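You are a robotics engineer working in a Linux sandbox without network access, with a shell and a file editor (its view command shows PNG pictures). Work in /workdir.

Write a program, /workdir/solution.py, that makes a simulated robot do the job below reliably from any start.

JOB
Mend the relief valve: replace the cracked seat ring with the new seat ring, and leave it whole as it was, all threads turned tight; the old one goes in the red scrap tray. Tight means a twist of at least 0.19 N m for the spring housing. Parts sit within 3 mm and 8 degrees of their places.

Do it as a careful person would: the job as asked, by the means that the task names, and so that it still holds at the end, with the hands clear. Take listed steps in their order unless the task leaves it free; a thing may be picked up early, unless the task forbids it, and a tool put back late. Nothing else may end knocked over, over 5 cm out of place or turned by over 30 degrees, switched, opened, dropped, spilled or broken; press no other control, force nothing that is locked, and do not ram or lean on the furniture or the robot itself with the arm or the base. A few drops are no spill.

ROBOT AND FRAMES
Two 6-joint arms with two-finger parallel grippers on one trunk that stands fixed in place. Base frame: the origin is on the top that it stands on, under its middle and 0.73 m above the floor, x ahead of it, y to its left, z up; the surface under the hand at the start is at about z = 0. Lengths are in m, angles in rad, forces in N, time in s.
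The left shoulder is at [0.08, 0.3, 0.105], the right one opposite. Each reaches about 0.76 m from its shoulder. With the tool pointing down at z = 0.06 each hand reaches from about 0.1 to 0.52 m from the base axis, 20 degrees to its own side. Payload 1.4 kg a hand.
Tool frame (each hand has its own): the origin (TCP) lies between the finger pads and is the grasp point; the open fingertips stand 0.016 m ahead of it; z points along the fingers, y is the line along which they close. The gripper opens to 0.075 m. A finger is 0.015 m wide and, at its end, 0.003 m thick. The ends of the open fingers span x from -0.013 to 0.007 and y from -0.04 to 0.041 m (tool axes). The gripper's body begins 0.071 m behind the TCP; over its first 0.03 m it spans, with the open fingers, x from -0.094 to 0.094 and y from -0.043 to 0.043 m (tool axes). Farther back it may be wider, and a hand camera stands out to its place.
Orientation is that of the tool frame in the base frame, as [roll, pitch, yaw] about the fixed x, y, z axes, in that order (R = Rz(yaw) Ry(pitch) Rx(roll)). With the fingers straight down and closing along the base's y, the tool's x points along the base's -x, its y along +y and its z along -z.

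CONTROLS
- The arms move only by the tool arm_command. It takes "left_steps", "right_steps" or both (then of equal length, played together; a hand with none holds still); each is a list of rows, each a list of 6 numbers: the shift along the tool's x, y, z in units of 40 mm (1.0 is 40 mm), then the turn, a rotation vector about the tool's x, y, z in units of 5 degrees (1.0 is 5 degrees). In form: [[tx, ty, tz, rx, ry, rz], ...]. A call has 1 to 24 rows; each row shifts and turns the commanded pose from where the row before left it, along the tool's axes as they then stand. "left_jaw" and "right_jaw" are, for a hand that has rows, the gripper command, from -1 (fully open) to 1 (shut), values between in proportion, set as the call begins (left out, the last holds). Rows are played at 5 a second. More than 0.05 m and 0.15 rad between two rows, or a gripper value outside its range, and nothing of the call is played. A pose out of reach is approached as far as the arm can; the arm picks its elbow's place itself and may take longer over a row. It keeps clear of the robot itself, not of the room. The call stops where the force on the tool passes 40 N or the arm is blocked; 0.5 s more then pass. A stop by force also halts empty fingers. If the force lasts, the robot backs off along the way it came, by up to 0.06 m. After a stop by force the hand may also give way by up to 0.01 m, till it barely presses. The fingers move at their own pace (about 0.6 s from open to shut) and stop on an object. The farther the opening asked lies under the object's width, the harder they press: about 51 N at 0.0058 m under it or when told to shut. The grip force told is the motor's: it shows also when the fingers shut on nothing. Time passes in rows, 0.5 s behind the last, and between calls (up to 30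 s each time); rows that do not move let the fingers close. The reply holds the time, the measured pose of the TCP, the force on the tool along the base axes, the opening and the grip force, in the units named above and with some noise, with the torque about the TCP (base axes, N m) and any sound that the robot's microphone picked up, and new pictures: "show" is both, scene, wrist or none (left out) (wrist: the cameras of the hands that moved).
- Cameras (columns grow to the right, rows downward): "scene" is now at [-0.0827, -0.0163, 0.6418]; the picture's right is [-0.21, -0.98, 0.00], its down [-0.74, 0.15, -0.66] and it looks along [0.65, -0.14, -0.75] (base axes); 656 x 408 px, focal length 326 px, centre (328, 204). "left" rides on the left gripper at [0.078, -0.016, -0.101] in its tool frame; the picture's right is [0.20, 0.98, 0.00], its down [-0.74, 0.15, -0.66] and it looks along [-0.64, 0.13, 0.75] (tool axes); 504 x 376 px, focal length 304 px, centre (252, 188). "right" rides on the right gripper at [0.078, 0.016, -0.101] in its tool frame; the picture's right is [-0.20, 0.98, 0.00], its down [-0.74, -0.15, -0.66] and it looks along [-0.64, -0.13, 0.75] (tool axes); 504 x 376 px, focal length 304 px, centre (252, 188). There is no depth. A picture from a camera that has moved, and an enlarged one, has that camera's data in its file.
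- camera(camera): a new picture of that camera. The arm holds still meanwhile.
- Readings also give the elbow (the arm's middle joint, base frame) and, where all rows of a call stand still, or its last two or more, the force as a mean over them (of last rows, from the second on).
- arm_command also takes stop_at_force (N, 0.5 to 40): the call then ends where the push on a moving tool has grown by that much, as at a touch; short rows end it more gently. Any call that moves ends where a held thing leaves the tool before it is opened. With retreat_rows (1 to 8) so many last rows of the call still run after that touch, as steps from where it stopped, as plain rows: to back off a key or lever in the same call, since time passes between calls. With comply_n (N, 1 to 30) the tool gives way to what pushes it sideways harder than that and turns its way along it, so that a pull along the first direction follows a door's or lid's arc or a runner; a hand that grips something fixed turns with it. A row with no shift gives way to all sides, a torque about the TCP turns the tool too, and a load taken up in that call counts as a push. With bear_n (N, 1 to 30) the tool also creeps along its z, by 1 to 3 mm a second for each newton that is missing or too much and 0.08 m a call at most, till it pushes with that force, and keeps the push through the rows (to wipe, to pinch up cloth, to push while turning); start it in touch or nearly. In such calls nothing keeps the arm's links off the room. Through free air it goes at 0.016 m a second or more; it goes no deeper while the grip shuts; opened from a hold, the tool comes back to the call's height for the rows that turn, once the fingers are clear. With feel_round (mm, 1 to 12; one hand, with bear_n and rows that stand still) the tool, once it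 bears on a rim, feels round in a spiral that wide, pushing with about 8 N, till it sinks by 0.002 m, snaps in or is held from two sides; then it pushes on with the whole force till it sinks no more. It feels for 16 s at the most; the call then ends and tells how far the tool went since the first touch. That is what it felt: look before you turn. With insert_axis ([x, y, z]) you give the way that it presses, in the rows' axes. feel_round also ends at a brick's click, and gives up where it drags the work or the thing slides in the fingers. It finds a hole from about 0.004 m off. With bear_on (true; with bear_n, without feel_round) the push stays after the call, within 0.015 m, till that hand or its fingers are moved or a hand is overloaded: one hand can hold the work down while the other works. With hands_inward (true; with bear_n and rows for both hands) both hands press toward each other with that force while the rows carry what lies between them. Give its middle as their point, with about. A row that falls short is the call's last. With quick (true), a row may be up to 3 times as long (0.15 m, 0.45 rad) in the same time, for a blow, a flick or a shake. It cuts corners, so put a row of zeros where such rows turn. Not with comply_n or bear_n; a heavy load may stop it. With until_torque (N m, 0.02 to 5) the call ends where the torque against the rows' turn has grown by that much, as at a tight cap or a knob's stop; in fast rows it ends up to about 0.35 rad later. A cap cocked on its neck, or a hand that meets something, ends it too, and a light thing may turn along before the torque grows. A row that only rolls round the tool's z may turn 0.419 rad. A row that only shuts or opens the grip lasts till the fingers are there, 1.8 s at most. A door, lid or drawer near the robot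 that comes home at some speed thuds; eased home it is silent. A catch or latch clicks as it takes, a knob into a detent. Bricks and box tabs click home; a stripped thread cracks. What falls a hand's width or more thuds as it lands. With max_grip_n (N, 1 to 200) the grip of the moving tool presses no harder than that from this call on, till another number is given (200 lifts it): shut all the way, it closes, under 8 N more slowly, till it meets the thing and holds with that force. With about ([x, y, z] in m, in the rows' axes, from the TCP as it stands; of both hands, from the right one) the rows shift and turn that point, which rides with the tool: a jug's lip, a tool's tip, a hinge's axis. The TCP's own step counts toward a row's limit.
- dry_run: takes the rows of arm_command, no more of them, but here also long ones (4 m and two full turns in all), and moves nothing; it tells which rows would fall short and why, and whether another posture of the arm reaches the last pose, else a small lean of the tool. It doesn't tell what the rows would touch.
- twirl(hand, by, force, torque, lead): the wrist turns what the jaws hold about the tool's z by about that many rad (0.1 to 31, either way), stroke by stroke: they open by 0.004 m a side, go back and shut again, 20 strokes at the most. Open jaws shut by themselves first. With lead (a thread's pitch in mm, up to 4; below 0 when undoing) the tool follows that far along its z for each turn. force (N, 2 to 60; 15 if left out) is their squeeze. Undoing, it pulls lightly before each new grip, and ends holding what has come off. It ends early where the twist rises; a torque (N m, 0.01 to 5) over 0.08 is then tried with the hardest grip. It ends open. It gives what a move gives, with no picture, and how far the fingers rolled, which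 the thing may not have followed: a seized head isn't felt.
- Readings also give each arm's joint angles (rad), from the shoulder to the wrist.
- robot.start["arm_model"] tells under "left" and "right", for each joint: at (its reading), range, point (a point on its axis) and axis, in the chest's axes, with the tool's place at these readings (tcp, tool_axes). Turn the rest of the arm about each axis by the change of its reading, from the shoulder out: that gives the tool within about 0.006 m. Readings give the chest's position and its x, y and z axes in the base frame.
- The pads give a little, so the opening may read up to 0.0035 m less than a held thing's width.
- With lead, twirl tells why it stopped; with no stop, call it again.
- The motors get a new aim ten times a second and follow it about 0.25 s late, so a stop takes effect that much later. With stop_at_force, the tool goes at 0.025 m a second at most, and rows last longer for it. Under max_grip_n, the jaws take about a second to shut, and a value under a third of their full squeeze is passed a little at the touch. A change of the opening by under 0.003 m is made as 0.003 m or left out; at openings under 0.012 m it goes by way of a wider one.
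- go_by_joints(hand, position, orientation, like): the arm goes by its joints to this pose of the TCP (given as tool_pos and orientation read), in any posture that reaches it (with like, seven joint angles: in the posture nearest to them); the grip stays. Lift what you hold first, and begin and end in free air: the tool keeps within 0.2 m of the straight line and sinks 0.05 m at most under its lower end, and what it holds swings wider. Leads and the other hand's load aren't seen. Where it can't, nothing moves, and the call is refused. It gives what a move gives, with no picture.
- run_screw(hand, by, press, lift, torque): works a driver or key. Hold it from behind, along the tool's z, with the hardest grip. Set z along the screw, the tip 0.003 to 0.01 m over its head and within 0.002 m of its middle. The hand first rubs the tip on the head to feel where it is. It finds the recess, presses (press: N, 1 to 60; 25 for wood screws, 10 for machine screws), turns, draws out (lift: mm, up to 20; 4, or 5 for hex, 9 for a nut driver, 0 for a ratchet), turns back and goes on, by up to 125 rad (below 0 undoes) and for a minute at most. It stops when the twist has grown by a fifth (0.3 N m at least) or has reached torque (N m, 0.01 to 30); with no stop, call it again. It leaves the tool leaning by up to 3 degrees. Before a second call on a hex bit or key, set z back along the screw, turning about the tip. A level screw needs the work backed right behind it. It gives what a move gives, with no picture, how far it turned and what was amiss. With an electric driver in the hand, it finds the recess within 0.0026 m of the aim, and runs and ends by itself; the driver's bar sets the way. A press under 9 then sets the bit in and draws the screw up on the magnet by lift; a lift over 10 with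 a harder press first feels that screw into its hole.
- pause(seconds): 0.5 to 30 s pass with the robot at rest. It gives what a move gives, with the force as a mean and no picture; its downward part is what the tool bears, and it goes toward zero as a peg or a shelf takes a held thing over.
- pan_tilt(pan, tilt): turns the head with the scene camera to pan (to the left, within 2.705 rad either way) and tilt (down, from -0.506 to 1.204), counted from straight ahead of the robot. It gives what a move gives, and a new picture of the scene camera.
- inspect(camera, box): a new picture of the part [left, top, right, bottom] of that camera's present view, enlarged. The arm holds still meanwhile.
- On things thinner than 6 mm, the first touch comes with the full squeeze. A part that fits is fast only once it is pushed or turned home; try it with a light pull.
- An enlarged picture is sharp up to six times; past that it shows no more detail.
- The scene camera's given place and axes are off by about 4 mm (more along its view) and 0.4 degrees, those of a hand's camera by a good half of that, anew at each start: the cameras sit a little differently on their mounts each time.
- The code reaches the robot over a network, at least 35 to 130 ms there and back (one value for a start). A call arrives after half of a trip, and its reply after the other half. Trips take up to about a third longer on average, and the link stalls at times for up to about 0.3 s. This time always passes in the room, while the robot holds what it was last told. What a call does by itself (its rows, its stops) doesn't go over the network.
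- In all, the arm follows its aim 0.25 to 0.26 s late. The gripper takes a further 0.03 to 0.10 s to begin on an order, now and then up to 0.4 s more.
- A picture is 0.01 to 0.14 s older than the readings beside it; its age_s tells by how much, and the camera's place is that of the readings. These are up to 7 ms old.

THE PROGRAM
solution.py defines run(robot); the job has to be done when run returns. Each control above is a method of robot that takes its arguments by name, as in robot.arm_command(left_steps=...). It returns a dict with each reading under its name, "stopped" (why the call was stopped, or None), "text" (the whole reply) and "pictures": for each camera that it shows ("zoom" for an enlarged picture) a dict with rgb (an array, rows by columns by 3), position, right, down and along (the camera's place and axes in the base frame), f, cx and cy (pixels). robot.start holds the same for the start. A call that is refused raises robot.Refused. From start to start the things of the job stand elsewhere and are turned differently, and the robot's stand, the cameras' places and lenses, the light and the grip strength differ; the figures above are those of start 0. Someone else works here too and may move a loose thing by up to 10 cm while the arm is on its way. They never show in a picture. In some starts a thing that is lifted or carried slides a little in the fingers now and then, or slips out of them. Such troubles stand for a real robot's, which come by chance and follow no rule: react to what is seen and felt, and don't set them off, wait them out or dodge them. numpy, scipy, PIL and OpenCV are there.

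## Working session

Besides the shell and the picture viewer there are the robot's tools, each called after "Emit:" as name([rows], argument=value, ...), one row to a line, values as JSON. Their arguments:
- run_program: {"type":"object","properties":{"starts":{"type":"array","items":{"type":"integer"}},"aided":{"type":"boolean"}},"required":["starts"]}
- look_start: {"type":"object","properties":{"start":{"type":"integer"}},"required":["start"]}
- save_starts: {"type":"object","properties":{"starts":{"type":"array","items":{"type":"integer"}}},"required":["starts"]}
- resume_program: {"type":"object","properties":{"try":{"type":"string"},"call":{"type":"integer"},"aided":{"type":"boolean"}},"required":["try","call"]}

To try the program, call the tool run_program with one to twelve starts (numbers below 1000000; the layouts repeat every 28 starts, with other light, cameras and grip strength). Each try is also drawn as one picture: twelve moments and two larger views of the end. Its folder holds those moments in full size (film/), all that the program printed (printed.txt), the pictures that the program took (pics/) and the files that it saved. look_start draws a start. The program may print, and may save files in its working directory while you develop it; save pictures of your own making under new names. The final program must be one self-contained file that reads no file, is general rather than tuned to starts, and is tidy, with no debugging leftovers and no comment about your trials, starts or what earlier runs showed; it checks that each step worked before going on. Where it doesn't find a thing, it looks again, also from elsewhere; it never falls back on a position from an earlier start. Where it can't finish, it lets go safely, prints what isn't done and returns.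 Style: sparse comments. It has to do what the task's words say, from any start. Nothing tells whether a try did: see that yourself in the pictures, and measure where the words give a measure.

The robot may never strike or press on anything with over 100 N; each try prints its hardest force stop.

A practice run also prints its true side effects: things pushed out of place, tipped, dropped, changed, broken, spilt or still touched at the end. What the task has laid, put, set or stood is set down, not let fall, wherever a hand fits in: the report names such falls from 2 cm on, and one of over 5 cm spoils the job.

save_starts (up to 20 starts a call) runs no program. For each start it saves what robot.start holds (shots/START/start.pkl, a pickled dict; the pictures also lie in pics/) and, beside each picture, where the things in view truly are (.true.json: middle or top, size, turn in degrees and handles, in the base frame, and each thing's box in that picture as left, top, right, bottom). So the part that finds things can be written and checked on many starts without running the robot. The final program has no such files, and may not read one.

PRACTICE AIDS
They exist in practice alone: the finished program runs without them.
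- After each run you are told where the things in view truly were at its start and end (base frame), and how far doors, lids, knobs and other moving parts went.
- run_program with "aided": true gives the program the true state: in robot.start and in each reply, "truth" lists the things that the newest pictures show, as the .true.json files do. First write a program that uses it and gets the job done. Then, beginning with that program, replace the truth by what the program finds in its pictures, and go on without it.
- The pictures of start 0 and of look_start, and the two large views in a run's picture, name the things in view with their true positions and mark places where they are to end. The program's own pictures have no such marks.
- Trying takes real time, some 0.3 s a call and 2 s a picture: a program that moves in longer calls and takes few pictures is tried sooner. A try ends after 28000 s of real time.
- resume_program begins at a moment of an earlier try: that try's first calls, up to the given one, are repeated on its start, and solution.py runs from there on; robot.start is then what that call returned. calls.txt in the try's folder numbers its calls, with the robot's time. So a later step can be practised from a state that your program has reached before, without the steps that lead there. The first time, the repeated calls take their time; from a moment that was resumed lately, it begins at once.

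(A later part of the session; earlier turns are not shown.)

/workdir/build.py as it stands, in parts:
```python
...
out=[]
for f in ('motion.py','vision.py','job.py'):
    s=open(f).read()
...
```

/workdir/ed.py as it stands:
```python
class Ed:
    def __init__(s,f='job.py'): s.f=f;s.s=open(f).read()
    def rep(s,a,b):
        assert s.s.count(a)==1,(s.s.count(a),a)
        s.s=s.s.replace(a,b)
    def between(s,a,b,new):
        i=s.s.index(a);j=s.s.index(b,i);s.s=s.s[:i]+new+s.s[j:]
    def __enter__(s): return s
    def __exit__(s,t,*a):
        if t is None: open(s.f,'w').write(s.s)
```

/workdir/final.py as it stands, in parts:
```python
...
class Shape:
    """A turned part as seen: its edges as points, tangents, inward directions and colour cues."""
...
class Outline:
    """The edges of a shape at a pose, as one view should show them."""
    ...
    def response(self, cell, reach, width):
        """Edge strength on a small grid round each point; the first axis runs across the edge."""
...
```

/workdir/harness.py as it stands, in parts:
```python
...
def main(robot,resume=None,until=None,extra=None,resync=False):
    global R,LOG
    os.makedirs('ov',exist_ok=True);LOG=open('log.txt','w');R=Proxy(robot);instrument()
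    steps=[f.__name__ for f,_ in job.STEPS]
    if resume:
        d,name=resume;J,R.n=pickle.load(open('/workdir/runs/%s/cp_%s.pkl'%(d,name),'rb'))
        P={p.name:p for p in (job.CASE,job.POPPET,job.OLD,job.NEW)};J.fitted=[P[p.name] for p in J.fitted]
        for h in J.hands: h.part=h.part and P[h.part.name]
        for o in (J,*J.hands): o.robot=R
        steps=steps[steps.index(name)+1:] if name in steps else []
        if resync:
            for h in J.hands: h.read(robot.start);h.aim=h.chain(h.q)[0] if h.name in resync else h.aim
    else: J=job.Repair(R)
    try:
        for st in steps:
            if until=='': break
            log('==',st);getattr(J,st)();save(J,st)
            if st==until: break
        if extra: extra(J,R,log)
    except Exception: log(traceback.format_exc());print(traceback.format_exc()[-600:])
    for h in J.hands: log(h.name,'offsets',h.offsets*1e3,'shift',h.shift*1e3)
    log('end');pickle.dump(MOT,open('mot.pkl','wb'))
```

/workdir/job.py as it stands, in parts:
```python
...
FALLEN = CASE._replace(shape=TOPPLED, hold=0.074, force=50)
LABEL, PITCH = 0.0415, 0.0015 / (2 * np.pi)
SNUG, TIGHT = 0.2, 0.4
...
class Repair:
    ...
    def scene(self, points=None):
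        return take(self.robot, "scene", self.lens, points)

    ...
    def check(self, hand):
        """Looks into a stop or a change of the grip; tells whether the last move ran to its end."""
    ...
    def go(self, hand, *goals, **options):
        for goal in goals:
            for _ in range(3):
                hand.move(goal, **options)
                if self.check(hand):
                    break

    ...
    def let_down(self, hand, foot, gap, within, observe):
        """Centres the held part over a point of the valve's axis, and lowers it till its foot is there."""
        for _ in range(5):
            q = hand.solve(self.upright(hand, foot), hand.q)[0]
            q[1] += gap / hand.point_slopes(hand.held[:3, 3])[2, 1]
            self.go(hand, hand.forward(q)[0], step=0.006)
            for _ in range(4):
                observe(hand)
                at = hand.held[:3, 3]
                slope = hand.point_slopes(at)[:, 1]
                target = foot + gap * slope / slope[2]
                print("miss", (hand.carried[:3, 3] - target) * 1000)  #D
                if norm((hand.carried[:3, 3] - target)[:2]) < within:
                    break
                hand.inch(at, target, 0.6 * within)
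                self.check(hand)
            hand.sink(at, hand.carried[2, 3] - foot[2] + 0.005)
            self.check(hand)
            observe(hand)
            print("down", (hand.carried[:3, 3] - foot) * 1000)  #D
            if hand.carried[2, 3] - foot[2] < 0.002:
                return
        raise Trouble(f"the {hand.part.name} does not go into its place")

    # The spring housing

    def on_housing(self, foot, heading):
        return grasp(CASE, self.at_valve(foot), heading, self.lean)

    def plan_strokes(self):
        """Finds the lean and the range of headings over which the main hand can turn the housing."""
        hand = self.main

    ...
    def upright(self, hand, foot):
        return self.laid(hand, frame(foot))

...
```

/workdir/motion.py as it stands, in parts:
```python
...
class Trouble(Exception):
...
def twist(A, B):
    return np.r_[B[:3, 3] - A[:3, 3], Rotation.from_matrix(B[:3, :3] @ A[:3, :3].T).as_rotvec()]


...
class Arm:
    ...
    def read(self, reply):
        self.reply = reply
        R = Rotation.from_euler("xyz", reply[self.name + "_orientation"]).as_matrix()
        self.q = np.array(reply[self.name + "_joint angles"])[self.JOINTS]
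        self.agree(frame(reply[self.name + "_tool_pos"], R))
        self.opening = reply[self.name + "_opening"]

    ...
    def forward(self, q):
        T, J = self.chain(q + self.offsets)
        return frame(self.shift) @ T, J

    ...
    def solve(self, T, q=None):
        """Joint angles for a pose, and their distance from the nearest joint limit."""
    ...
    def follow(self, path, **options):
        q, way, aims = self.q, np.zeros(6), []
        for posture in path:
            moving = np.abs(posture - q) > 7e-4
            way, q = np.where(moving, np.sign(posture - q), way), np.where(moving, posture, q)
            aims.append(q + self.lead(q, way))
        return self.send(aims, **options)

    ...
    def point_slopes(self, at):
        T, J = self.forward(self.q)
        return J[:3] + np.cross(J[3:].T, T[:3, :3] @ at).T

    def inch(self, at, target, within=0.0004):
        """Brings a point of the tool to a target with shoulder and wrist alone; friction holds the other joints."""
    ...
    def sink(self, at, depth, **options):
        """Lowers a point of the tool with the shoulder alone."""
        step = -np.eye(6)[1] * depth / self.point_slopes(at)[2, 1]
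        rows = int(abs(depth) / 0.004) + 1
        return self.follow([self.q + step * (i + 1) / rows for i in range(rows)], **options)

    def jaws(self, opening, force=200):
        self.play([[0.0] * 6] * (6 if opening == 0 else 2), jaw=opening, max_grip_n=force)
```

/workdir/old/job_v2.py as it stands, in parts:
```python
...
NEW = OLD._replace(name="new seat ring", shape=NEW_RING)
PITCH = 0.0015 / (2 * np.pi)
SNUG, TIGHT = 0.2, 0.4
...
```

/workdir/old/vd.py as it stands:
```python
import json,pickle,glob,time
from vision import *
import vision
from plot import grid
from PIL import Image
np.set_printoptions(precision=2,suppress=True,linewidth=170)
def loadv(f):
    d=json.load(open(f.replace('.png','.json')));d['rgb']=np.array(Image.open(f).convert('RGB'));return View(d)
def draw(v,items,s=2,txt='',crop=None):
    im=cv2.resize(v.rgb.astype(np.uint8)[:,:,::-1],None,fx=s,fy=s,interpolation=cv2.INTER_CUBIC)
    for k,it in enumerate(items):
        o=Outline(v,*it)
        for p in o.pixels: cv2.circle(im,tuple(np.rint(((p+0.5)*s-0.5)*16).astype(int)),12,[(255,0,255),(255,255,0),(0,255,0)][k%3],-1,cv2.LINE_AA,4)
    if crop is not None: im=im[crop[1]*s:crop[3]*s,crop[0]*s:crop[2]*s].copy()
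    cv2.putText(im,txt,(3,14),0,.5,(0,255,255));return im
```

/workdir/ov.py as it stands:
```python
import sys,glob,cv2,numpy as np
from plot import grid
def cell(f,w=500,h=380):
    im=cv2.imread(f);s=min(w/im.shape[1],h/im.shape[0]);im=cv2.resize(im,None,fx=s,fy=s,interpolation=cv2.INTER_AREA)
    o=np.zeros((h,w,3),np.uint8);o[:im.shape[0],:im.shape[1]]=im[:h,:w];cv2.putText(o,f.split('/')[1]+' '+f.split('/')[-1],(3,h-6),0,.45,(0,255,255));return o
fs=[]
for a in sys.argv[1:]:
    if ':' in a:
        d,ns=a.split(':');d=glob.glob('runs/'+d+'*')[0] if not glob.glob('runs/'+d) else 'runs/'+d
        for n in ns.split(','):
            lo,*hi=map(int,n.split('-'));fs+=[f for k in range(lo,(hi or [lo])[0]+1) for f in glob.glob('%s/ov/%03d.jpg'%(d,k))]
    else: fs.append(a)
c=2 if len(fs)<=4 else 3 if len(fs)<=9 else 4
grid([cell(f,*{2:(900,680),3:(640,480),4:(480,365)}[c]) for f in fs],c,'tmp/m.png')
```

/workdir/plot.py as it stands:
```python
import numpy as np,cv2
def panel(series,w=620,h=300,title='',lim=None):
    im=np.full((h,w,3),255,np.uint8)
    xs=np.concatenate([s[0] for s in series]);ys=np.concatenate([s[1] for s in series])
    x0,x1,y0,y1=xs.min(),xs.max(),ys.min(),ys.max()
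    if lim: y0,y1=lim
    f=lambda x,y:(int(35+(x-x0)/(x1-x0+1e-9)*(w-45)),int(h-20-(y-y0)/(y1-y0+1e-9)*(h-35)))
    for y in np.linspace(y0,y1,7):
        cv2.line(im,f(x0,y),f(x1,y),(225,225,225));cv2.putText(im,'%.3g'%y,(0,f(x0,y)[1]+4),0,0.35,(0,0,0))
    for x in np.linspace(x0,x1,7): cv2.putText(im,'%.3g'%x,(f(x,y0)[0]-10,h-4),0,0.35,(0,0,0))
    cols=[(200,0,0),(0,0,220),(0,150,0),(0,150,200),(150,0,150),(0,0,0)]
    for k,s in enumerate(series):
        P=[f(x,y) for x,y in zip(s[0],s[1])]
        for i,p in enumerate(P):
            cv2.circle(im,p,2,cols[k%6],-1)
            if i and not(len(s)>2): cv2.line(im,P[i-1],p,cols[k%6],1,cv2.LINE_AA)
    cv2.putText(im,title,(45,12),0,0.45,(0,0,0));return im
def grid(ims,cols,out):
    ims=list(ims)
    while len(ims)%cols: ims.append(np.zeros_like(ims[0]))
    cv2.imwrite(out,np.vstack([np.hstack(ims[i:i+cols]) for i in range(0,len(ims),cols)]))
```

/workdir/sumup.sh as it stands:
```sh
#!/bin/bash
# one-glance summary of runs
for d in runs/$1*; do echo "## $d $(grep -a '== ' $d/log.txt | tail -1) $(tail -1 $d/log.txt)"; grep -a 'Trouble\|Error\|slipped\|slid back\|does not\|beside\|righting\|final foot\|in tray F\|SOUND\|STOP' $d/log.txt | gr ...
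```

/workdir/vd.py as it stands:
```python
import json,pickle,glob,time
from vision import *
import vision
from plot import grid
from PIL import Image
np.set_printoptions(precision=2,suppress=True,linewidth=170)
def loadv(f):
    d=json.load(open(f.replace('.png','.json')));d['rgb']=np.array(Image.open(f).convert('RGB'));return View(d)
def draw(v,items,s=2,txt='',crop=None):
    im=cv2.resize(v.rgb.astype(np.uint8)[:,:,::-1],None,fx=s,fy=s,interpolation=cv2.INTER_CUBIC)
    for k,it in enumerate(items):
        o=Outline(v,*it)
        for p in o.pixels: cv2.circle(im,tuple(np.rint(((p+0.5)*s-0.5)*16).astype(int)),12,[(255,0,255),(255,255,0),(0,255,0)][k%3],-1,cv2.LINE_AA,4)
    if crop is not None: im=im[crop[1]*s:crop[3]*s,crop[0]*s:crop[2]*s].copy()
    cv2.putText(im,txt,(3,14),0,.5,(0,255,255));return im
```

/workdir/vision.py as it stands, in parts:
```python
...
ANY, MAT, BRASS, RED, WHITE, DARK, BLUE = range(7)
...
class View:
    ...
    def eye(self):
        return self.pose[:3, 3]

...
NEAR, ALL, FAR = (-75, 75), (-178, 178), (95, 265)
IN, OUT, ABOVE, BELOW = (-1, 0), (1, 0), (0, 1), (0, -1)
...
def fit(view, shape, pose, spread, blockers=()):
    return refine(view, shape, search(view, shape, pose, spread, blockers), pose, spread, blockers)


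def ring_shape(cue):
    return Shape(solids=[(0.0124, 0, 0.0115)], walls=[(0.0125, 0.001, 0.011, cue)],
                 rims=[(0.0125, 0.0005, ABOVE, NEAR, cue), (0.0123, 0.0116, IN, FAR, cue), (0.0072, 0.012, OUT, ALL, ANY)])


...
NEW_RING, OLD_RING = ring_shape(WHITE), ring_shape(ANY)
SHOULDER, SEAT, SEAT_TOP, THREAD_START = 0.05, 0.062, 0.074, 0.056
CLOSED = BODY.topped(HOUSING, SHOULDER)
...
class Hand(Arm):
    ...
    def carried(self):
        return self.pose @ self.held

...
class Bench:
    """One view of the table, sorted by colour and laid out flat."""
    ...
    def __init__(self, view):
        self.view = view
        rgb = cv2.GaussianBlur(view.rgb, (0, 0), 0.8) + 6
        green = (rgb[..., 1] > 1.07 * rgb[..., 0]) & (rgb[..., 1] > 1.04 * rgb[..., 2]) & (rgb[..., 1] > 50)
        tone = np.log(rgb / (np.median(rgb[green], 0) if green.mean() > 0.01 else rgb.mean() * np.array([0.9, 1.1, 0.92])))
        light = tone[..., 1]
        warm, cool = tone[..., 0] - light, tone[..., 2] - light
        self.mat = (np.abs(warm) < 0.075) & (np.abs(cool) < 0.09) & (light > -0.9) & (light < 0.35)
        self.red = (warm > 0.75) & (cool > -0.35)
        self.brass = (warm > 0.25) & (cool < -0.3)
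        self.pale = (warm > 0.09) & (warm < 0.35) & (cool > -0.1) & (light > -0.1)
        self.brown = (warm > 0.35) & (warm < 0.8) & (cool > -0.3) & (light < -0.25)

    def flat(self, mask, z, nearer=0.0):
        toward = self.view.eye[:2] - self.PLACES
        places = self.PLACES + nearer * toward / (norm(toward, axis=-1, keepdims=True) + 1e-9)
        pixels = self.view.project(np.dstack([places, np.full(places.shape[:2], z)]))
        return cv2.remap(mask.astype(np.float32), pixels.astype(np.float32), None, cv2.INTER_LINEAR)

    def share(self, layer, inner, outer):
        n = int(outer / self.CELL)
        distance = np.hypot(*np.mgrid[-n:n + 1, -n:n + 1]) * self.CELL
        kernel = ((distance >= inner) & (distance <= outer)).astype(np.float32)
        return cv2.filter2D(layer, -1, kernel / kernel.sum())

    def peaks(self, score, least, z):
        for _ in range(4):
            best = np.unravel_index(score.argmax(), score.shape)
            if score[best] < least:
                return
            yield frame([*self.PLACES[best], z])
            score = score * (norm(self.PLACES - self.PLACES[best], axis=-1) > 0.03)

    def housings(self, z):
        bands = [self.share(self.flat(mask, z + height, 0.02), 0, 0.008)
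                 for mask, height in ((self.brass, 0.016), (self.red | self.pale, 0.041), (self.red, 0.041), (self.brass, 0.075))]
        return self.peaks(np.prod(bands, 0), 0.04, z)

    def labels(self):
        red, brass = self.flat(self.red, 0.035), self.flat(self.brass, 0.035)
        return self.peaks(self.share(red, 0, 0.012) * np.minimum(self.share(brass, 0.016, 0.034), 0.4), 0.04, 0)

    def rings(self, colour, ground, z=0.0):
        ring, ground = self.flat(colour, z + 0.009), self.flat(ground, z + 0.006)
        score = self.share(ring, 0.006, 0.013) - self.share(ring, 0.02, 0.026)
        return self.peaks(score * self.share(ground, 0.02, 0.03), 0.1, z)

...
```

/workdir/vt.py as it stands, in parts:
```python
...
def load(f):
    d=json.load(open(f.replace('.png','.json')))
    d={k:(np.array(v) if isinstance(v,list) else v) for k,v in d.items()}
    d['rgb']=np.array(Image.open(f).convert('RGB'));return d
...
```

```bash
cd /workdir && python - <<'EOF'
from ed import Ed
with Ed('vision.py') as e:
    e.rep("        self.brass = (warm > 0.25) & (cool < -0.3)\n","        self.ruddy = (warm > 0.55) & (cool > -0.45)\n        self.brass = (warm > 0.1) & (cool < -0.25)\n")
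    e.between("    def housings(self, z):","    def rings(",'''    def housings(self, z):
        foot, top = (self.flat(self.brass, z + height) for height in (0.008, 0.088))
        cap = np.maximum(self.share(top, 0.008, 0.02) - self.share(top, 0.028, 0.04), 0)
        label = self.share(self.flat(self.ruddy, z + LABEL, 0.02), 0, 0.008)
        return self.peaks(self.share(foot, 0, 0.014) * cap * (0.3 + label), 0.03, z)

    def labels(self):
        red, brass = self.flat(self.ruddy, 0.035), self.flat(self.brass, 0.035)
        between = self.share(brass, 0.016, 0.034) - self.share(brass, 0.06, 0.07)
        return self.peaks(self.share(red, 0, 0.012) * np.clip(between, 0, 0.4), 0.03, 0)

''')
    e.rep("SHOULDER, SEAT, SEAT_TOP, THREAD_START = 0.05, 0.062, 0.074, 0.056","SHOULDER, SEAT, SEAT_TOP, THREAD_START, LABEL = 0.05, 0.062, 0.074, 0.056, 0.0415")
with Ed('motion.py') as e:
    e.rep('''    def jaws(self''','''    def stir(self, at, radius, depth):
        """Leads a point of the tool round a spiral with the wrist, while the shoulder presses it down."""
        slopes, shares = self.point_slopes(at), np.linspace(0, 1, 24)
        spiral = radius * np.minimum(0.3 + shares, 1) * np.array([np.cos(6 * np.pi * shares), np.sin(6 * np.pi * shares)])
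        path = np.tile(self.q - np.eye(6)[1] * depth / slopes[2, 1], (len(shares), 1))
        path[:, 3:5] += np.linalg.solve(slopes[:2, 3:5], spiral).T
        return self.follow(path)

    def jaws(self''')
with Ed() as e:
    e.rep("LABEL, PITCH = 0.0415, 0.0015 / (2 * np.pi)","PITCH = 0.0015 / (2 * np.pi)")
    e.between("        for _ in range(5):\n            q = hand.solve(self.upright","    # The spring housing",'''        for attempt in range(4):
            q = hand.solve(self.upright(hand, foot), hand.q)[0]
            q[1] += (gap + 0.003 * bool(attempt)) / hand.point_slopes(hand.held[:3, 3])[2, 1]
            self.go(hand, hand.forward(q)[0], step=0.006)
            for _ in range(4):
                observe(hand)
                at = hand.held[:3, 3]
                slope = hand.point_slopes(at)[:, 1]
                target = foot + gap * slope / slope[2]
                print("miss", (hand.carried[:3, 3] - target) * 1000)  #D
                if norm((hand.carried[:3, 3] - target)[:2]) < within:
                    break
                hand.inch(at, target, 0.6 * within)
                self.check(hand)
            for radius in (0, 0.0025 + 0.0005 * attempt):
                depth = hand.carried[2, 3] - foot[2] + 0.005
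                hand.stir(at, radius, min(depth, 0.009)) if radius else hand.sink(at, depth)
                self.check(hand)
                observe(hand)
                print("down", radius, (hand.carried[:3, 3] - foot) * 1000)  #D
                if hand.carried[2, 3] - foot[2] < 0.002:
                    return
        raise Trouble(f"the {hand.part.name} does not go into its place")

''')
EOF
cat > t_l.py <<'EOF'
from vd import *
from job import *
for f in ['runs/034_start2/pics/%s.png'%n for n in ('278_scene','288_scene','290_scene','281_right','283_right','285_right')]+sorted(glob.glob('runs/035_start2/pics/*scene.png')):
    try: b=Bench(loadv(f))
    except: continue
    print(f,[s[:2,3]*1e3 for s in b.labels()])
EOF
python t_l.py
cat > solution.py <<'EOF'
import sys; sys.path.insert(0,'/workdir')
import harness
def run(robot): harness.main(robot,resume=('036_start9','scrap_old_ring'),until='fit_housing')
EOF
```

```text
runs/034_start2/pics/278_scene.png [array([214.,  48.]), array([208.,  18.]), array([ 554., -142.])]
runs/034_start2/pics/288_scene.png [array([214.,  48.]), array([210.,  18.]), array([ 556., -140.]), array([510., 362.])]
runs/034_start2/pics/290_scene.png [array([216.,  50.]), array([210.,  20.]), array([ 556., -142.]), array([ 324., -236.])]
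runs/034_start2/pics/281_right.png [array([206.,  10.]), array([212.,  40.]), array([ 322., -252.]), array([ 328., -208.])]
runs/034_start2/pics/283_right.png [array([ 546., -136.])]
runs/034_start2/pics/285_right.png []
runs/035_start2/pics/280_scene.png [array([214.,  48.]), array([208.,  18.]), array([ 554., -140.]), array([516., 346.])]
runs/035_start2/pics/284_scene.png [array([214.,  48.]), array([208.,  18.]), array([ 554., -140.])]
runs/035_start2/pics/331_scene.png [array([136.,  24.]), array([112.,   6.]), array([ 554., -142.])]
runs/035_start2/pics/334_scene.png [array([136.,  24.]), array([112.,   6.]), array([ 554., -140.]), array([516., 346.])]
runs/035_start2/pics/381_scene.png [array([ 554., -140.]), array([142.,  84.]), array([516., 346.])]
runs/035_start2/pics/386_scene.png [array([ 554., -140.]), array([142.,  84.]), array([516., 346.])]
```

Emit:
resume_program(try="036_start9", call=143)

```text
start 9: the program ran to its end; ended at 363 s after 112 calls; force stops 0; side effects: none; picture: runs/037_start9/film.png
truly, at the start (base frame, m): new seat ring middle [0.447, 0.033, 0.006], turned 123.0 degrees; spring housing middle [0.33, -0.02, 0.097], turned -90.0 degrees; scrap top [0.244, -0.226, 0.004], turned -127.0 degrees; small parts board middle [0.34, 0.2, 0.015], turned -90.0 degrees; red scrap tray middle [0.244, -0.226, 0.018], turned -127.0 degrees; hex key set middle [0.54, 0.4, 0.014], turned -80.0 degrees; spring clamp middle [0.369, 0.5, 0.012], turned -20.0 degrees; ear defenders middle [0.42, -0.51, 0.041], turned -78.0 degrees; relief valve leaflet middle [0.591, -0.034, 0.133], turned -86.0 degrees
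truly, at the end (base frame, m): spring housing middle [0.33, -0.02, 0.103], turned 2.0 degrees; cracked seat ring middle [0.246, -0.225, 0.01], turned -135.0 degrees; scrap top [0.244, -0.226, 0.004], turned -127.0 degrees; small parts board middle [0.34, 0.2, 0.015], turned -90.0 degrees; spring clamp middle [0.369, 0.5, 0.012], turned -20.0 degrees; red scrap tray middle [0.244, -0.226, 0.018], turned -127.0 degrees; hex key set middle [0.54, 0.4, 0.014], turned -80.0 degrees; relief valve leaflet middle [0.591, -0.034, 0.133], turned -86.0 degrees
```

```bash
cd /workdir && grep -a "miss\|down\|==\|left\|find" runs/037_start9/log.txt | cut -c1-120; grep -ah "down" runs/036*/log.txt | awk '{print $0}' | sed 's/.*down//' | tr -d '[]' | awk '{ if ($3>2) print}' | wc -l; for d in runs/036*; do echo $d $(grep -a "down\|==" $d/log.txt | sed 's/.*== fit_\(...\).*/\1/; s/.*==.*//; s/.*down//' | tr -d '[]' | awk 'NF==1{printf " %s:",$1} NF==3{printf " (%.1f %.1f %.1f)",$1,$2,$3}'); done
```

```text
[143 0] == fit_new_ring
[145 0]   fit001 find sup 0.81 [-0.7 -0.4 -0.3  0.   0.   0. ]
[170 283] miss [-0.04 -0.76  0.77]
[173 284] down 0 [-0.18 -0.51  0.77]
[177 288] left [ -0.07  -0.44   0.71   8.71 -22.69  -0.08]
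[179 293] == fit_poppet
[186 299] miss [-0.49  1.68 -3.03]
[193 304] miss [-0.16 -0.88 -0.98]
[197 306] miss [ 0.37  0.22 -1.16]
[200 308] down 0 [0.53 0.25 0.24]
[204 311] left [-0.08  0.5   0.4  21.45 22.04  0.02]
[206 316] == fit_housing
[208 316]   fit030 find sup 0.97 [ 5.7  0.4 -0.8  0.   0.   0. ]
[235 343] miss [-0.34 -0.58 -2.53]
[237 345] down 0 [-1.47 -1.14 -6.28]
[239 347] miss [-1.29 -0.24 -2.27]
[245 351] miss [-0.01  0.3  -1.53]
[247 354] down 0 [-0.81  0.08 -3.81]
[249 355] miss [-0.64 -0.45 -4.78]
[251 356] down 0 [ 0.76 -0.9  -1.97]
[255 363] left offsets [ -6.73   0.1    3.42   9.29  -5.62 -73.72] shift [-4.59  3.26 -0.52]
11
runs/036_start1 new: (-0.3 0.3 0.4) pop: (0.9 0.8 3.6) (1.2 0.4 0.2) hou: (0.2 0.1 -3.6) (-1.7 -0.2 -5.3) (0.4 -1.0 3.6) (0.9 1.8 -0.8)
runs/036_start10 new: (1.0 0.2 -1.7) pop: (0.8 -0.1 0.5) hou: (0.7 -1.6 -5.3) (-0.2 -1.3 -5.3) (0.6 -0.7 -1.9)
runs/036_start11 new: (0.3 0.8 0.9) pop: (0.4 -0.3 0.3) hou: (-0.2 -1.3 -5.5) (-0.1 -0.6 -3.5) (0.9 -1.0 -1.8)
runs/036_start12 new: (-0.2 -0.5 1.1) pop: (1.0 -0.1 0.6) hou: (-1.1 0.1 -2.8) (-1.1 -1.3 -5.9) (0.8 -0.9 -1.8)
runs/036_start13 new: (-0.2 -0.8 1.4) pop: (0.3 -0.2 0.2) hou: (-0.6 -0.4 -3.7) (-0.4 0.5 -5.3) (0.6 -0.8 -1.8)
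runs/036_start3 new: (-0.6 -0.1 1.3) pop: (0.1 -0.1 0.4) hou: (0.9 -1.1 -7.1) (-0.8 -0.9 -5.8) (0.5 0.8 -2.0)
runs/036_start4 new: (-0.5 -0.4 1.1) pop: (0.2 0.2 0.1) hou: (1.1 0.2 -4.7) (-0.9 -0.7 -5.3) (1.4 -1.6 -1.9)
runs/036_start5 new: (-0.9 0.1 1.3) pop: (0.6 0.0 0.6) hou: (-0.9 -0.9 -5.0) (-1.0 -0.5 -3.8) (0.4 -0.7 -1.6)
runs/036_start6 new: (0.0 -0.7 2.1) (2.0 -0.4 -2.2) pop: (-0.2 0.9 0.2) hou: (0.9 -0.8 -7.1) (-0.6 -0.6 -5.9) (0.7 -1.2 4.3) (0.6 1.1 -1.4)
runs/036_start7 new: (-0.4 0.3 1.2) pop: (0.3 0.3 0.3) hou:
runs/036_start8 new: (0.0 -0.2 2.0) (0.1 0.4 4.1) (-0.3 -0.1 1.4) pop: (0.9 -0.2 3.8) (-0.5 -0.2 0.4) hou: (2.9 -0.1 -6.5) (-1.2 0.4 -4.0) (0.8 -0.8 -1.6)
runs/036_start9 new: (1.2 0.4 4.5) (0.5 0.2 3.9) (0.2 -0.0 3.6) (1.0 0.2 4.3) (1.7 1.3 5.2)
```

```bash
cd /workdir && for d in runs/036* runs/037* runs/034*; do echo $d $(grep -a "] left \[" $d/log.txt | sed 's/.*left//'); done; python ov.py $(for s in 11 12 13 3; do echo 036_start$s:$(grep -a "fit[0-9]* seat sup" runs/036_start$s/log.txt | head -1 | sed 's/.*fit0*\([0-9]*\) .*/\1/'); done)
```

```text
runs/036_start1 [ -0.23 0.32 0.5 -7.15 -21.96 -0.01] [ 0.56 0.01 0.08 -12.29 1.08 0.06]
runs/036_start10 [ -0.12 -0.46 0.35 7.45 -21.46 0.02] [ 0.28 0.29 0.35 7.95 13.85 0.01]
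runs/036_start11 [ -0.76 -0.16 1.11 3.38 -11.74 0.07] [ 0.53 -0.45 0.06 -6.03 -6.67 -0.01]
runs/036_start12 [ -0.06 -0.56 0.71 3.46 -22.56 0.07] [ 0.66 0.26 0.13 2.94 6.91 -0.02]
runs/036_start13 [ -0.1 -0.4 1.09 1.35 -20.89 -0.01] [ 0.13 -0.25 0.07 -2.35 -2.49 -0.01]
runs/036_start3 [ -0.04 -0.34 0.62 -8.64 -22.69 0.14] [-0. -0.51 -0.06 -4.74 12.74 -0.04]
runs/036_start4 [ -0.09 -0.12 0.79 10.16 -18.67 -0.22] [-0. 0.23 -0.23 4.88 17.02 0.04]
runs/036_start5 [ -0.44 -0.11 0.58 9.97 -24.03 -0.11] [ 0.09 0.58 0.46 10.31 8.24 -0.01]
runs/036_start6 [ -0.57 -0.09 0.43 -11.6 -22.84 0.01] [ -0.64 0.46 -0.45 -13.31 10.74 -0.07]
runs/036_start7 [ -0.18 0.12 0.9 -13.44 -15.73 0.15] [-0.23 -0. 0.11 -5.45 15.46 -0.03]
runs/036_start8 [ -0.31 -0.33 1.05 0.48 -20.32 -0.12] [ 0.45 -1.09 -0.21 3.57 -0.73 0. ]
runs/036_start9
runs/037_start9 [ -0.07 -0.44 0.71 8.71 -22.69 -0.08] [-0.08 0.5 0.4 21.45 22.04 0.02]
runs/034_start0 [ -0.32 -0.3 1.27 -3.55 -11. 0.01] [-0.15 0.16 0.03 8.77 10.13 -0. ]
runs/034_start2 [ -0.1 -0.36 0.98 4.39 -22.36 0.11] [ 0.2 -0.77 0.17 7.84 8. 0.03]
runs/034_start6 [ -0.17 -0.34 0.64 -15.28 -17.45 -0.06] [ -0.55 0.55 -0.05 -23.39 12.75 -0.03]
```

View /workdir/tmp/m.png

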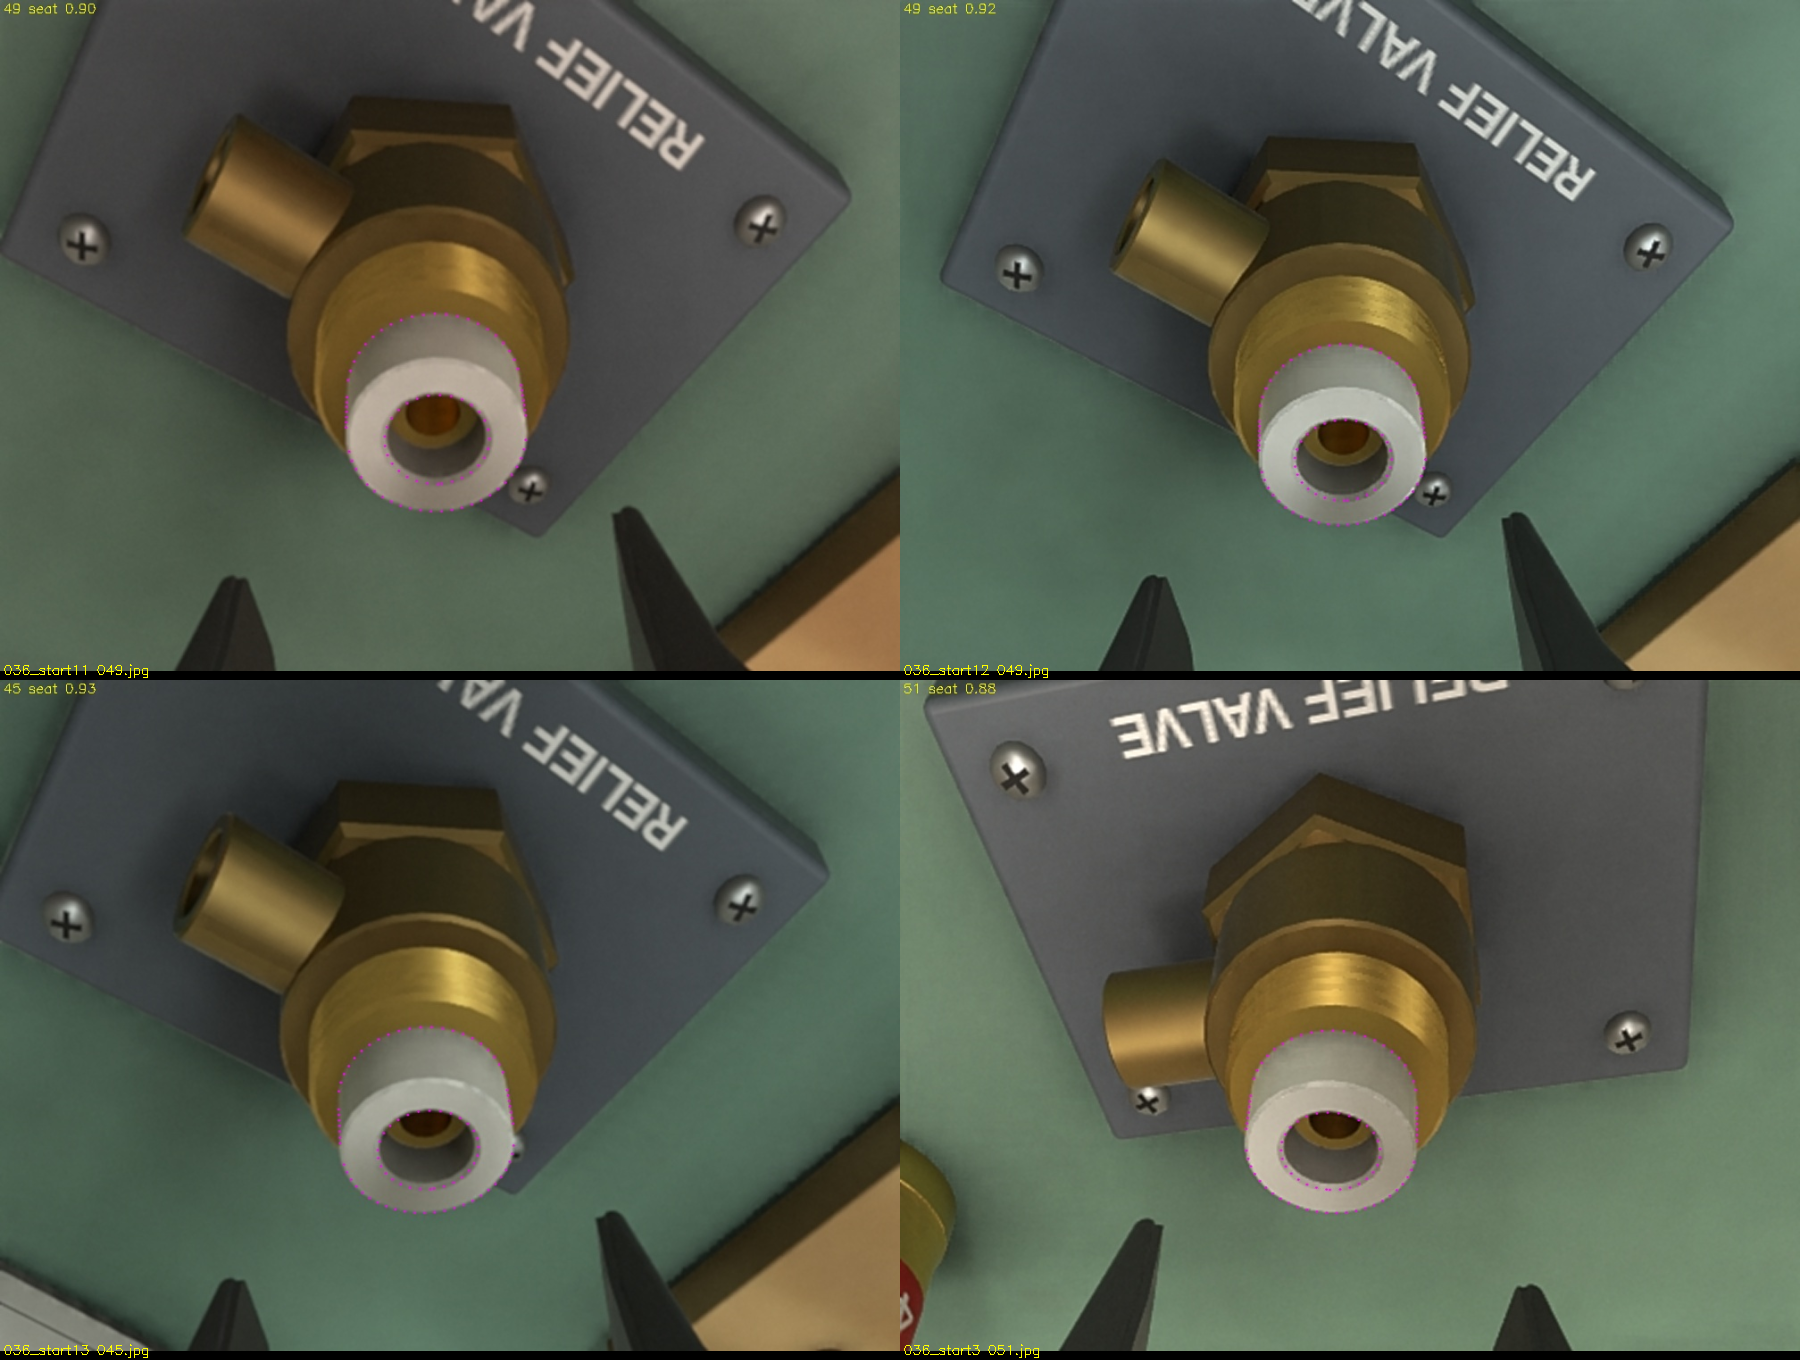

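```bash
cd /workdir && cat > fitset.py <<'EOF'
from vd import *
import re,os
def load_fit(d,k):
    (vs,pose,spread,out,n)=pickle.load(open('%s/ov/%03d.pkl'%(d,k),'rb'));vp,f,c=vs[0];best=None
    for j in glob.glob(d+'/pics/*.json'):
        if 'true' in j: continue
        m=json.load(open(j))
        if abs(m['f']-f)<1e-3 and abs(m['cx']-.5-c[0])<1e-2 and abs(m['cy']-.5-c[1])<1e-2:
            e=(abs(int(os.path.basename(j)[:3])-n*1.1))
            if best is None or e<best[0]: best=(e,j)
    v=loadv(best[1].replace('.json','.png'));v.pose=vp
    return v,pose,spread,out
def fits(d,pat):
    return [int(m) for m in re.findall(r'fit(\d+) '+pat,open(d+'/log.txt',errors='ignore').read())]
EOF
cat > t_rc.py <<'EOF'
from fitset import *
data=[]
for d in sorted(glob.glob('runs/03[46]_*')):
    k=fits(d,'seat sup')
    if k: data.append(load_fit(d,k[0]))
groups={'wall':Shape(walls=[(0.0125,0.001,0.011,WHITE)]),'foot':Shape(rims=[(0.0125,0.0005,ABOVE,NEAR,WHITE)]),
 'far':Shape(rims=[(0.0123,0.0116,IN,FAR,WHITE)]),'innear':Shape(rims=[(0.0072,0.012,OUT,(-60,60),ANY)]),'infar':Shape(rims=[(0.0072,0.012,OUT,(120,240),ANY)]),
 'inside':Shape(rims=[(0.0072,0.012,OUT,(70,110),ANY),(0.0072,0.012,OUT,(-110,-70),ANY)])}
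for g,s in groups.items():
    r=[]
    for v,pose,_,_ in data:
        o=Outline(v,s,pose);st=o.response(0.5,24,1).mean(2).mean(0);r.append((st.argmax()-24)*0.5*norm(v.eye-pose[:3,3])/v.f*1e3)
    print(g,np.round(r,2),'median %.2f'%np.median(r))
def test(shape):
    m=np.array([np.r_[twist(p,(o:=fit(v,shape,p,sp))[0])*1e3,o[1]] for v,p,sp,_ in data]);print(m.mean(0),m.std(0))
test(NEW_RING)
for R,rf,far in ((0.01255,0.0124,(0.0066,0.0114)),(0.01257,0.0124,(0.0066,0.0114)),(0.01255,0.01235,None),(0.0126,0.0124,None)):
    test(Shape(solids=[(0.0124,0,0.0115)],walls=[(R,0.001,0.011,WHITE)],rims=[(R,0.0005,ABOVE,NEAR,WHITE),(rf,0.0116,IN,FAR,WHITE),(0.0072,0.012,OUT,NEAR,ANY)]+([(*far,OUT,FAR,ANY)] if far else [])))
EOF
python t_rc.py
```

```text
wall [ 0.    0.14  0.41  0.13  0.3  -0.41  0.43  0.14 -0.28  0.   -0.27  0.13  0.    0.  ] median 0.07
foot [ 0.14  0.28  0.27 -0.13 -0.15 -0.27  0.14  0.28  0.28  0.14 -0.27 -0.27  0.28  0.13] median 0.14
far [-0.29 -0.28 -0.27  0.    0.15 -0.14  0.   -0.28 -0.42 -0.28 -0.13  0.   -0.41 -0.39] median -0.27
innear [-0.14  0.    0.14  0.4   0.59  0.27  0.29 -0.14  0.    0.    0.4   0.53  0.    0.  ] median 0.07
infar [-0.57 -0.56 -0.68 -0.8  -1.03 -0.81 -0.86 -0.55 -0.56 -0.55 -0.81 -1.06 -0.55 -0.66] median -0.67
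inside [-0.43 -0.56  0.   -0.53  0.15 -0.41  0.14  0.    0.   -0.41 -0.4  -0.53 -0.41 -0.39] median -0.40
[ -0.25  -0.22   0.79  -1.36 -19.55   0.     0.89] [0.2  0.23 0.27 8.3  4.   0.1  0.04]
[  0.11  -0.09   0.17   3.1  -15.07  -0.03   1.  ] [0.21 0.21 0.2  7.92 4.55 0.1  0.01]
[  0.19  -0.06   0.08   3.52 -15.82  -0.01   1.  ] [0.21 0.23 0.2  8.36 4.53 0.06 0.01]
[  0.14  -0.08   0.15   3.58 -17.52  -0.05   1.  ] [0.22 0.22 0.24 8.86 4.51 0.08 0.01]
[  0.4    0.    -0.22   3.84 -17.82  -0.01   1.  ] [0.22 0.29 0.23 9.09 4.47 0.09 0.01]
```

```bash
cd /workdir && cat >> t_rc.py <<'EOF'
print()
for R,zf,rf,zt,far in ((0.01255,0.0007,0.0123,0.0120,(0.0066,0.0117)),(0.01254,0.0006,0.0123,0.0119,(0.0066,0.0116)),(0.01253,0.0007,0.0123,0.012,(0.0066,0.0116))):
    test(Shape(solids=[(0.0124,0,0.0115)],walls=[(R,0.001,0.011,WHITE)],rims=[(R,zf,ABOVE,NEAR,WHITE),(rf,zt,IN,FAR,WHITE),(0.0072,0.012,OUT,NEAR,ANY),(*far,OUT,FAR,ANY)]))
EOF
python t_rc.py | tail -3
```

```text
[ 0.03 -0.11 -0.04 -0.54 -4.05 -0.02  1.  ] [0.21 0.2  0.2  3.52 3.46 0.04 0.01]
[ 0.04 -0.11  0.07  0.84 -7.62 -0.01  1.  ] [0.21 0.2  0.2  4.95 3.71 0.05 0.  ]
[-0.07 -0.15  0.11 -0.75 -3.39 -0.02  1.  ] [0.21 0.2  0.2  3.41 3.53 0.03 0.01]
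```

```bash
cd /workdir && python - <<'EOF'
from ed import Ed
with Ed('vision.py') as e:
    e.between("    return Shape(solids=[(0.0124, 0, 0.0115)]","\n\nBODY =",'''    return Shape(solids=[(0.0124, 0, 0.0115)], walls=[(0.01255, 0.001, 0.011, cue)],
                 rims=[(0.01255, 0.0007, ABOVE, NEAR, cue), (0.0123, 0.012, IN, FAR, cue),
                       (0.0072, 0.012, OUT, NEAR, ANY), (0.0066, 0.0117, OUT, FAR, ANY)])
''')
with Ed('harness.py') as e:
    e.rep("print(traceback.format_exc()[-600:])","print(traceback.format_exc().strip().split('\\n')[-1])")
EOF
sed -i 's/== . \$d/== . $d/; s/\$(grep -a .== . \$d\/log.txt | tail -1)/$(grep -a "] == " $d\/log.txt | tail -1)/' sumup.sh; sed -i 's/final foot\\|/final foot\\|down 0.0\\|/' sumup.sh
cat > solution.py <<'EOF'
import sys; sys.path.insert(0,'/workdir')
import harness
def run(robot): harness.main(robot)
EOF
python -c "import job"
```

```text
(no output)
```

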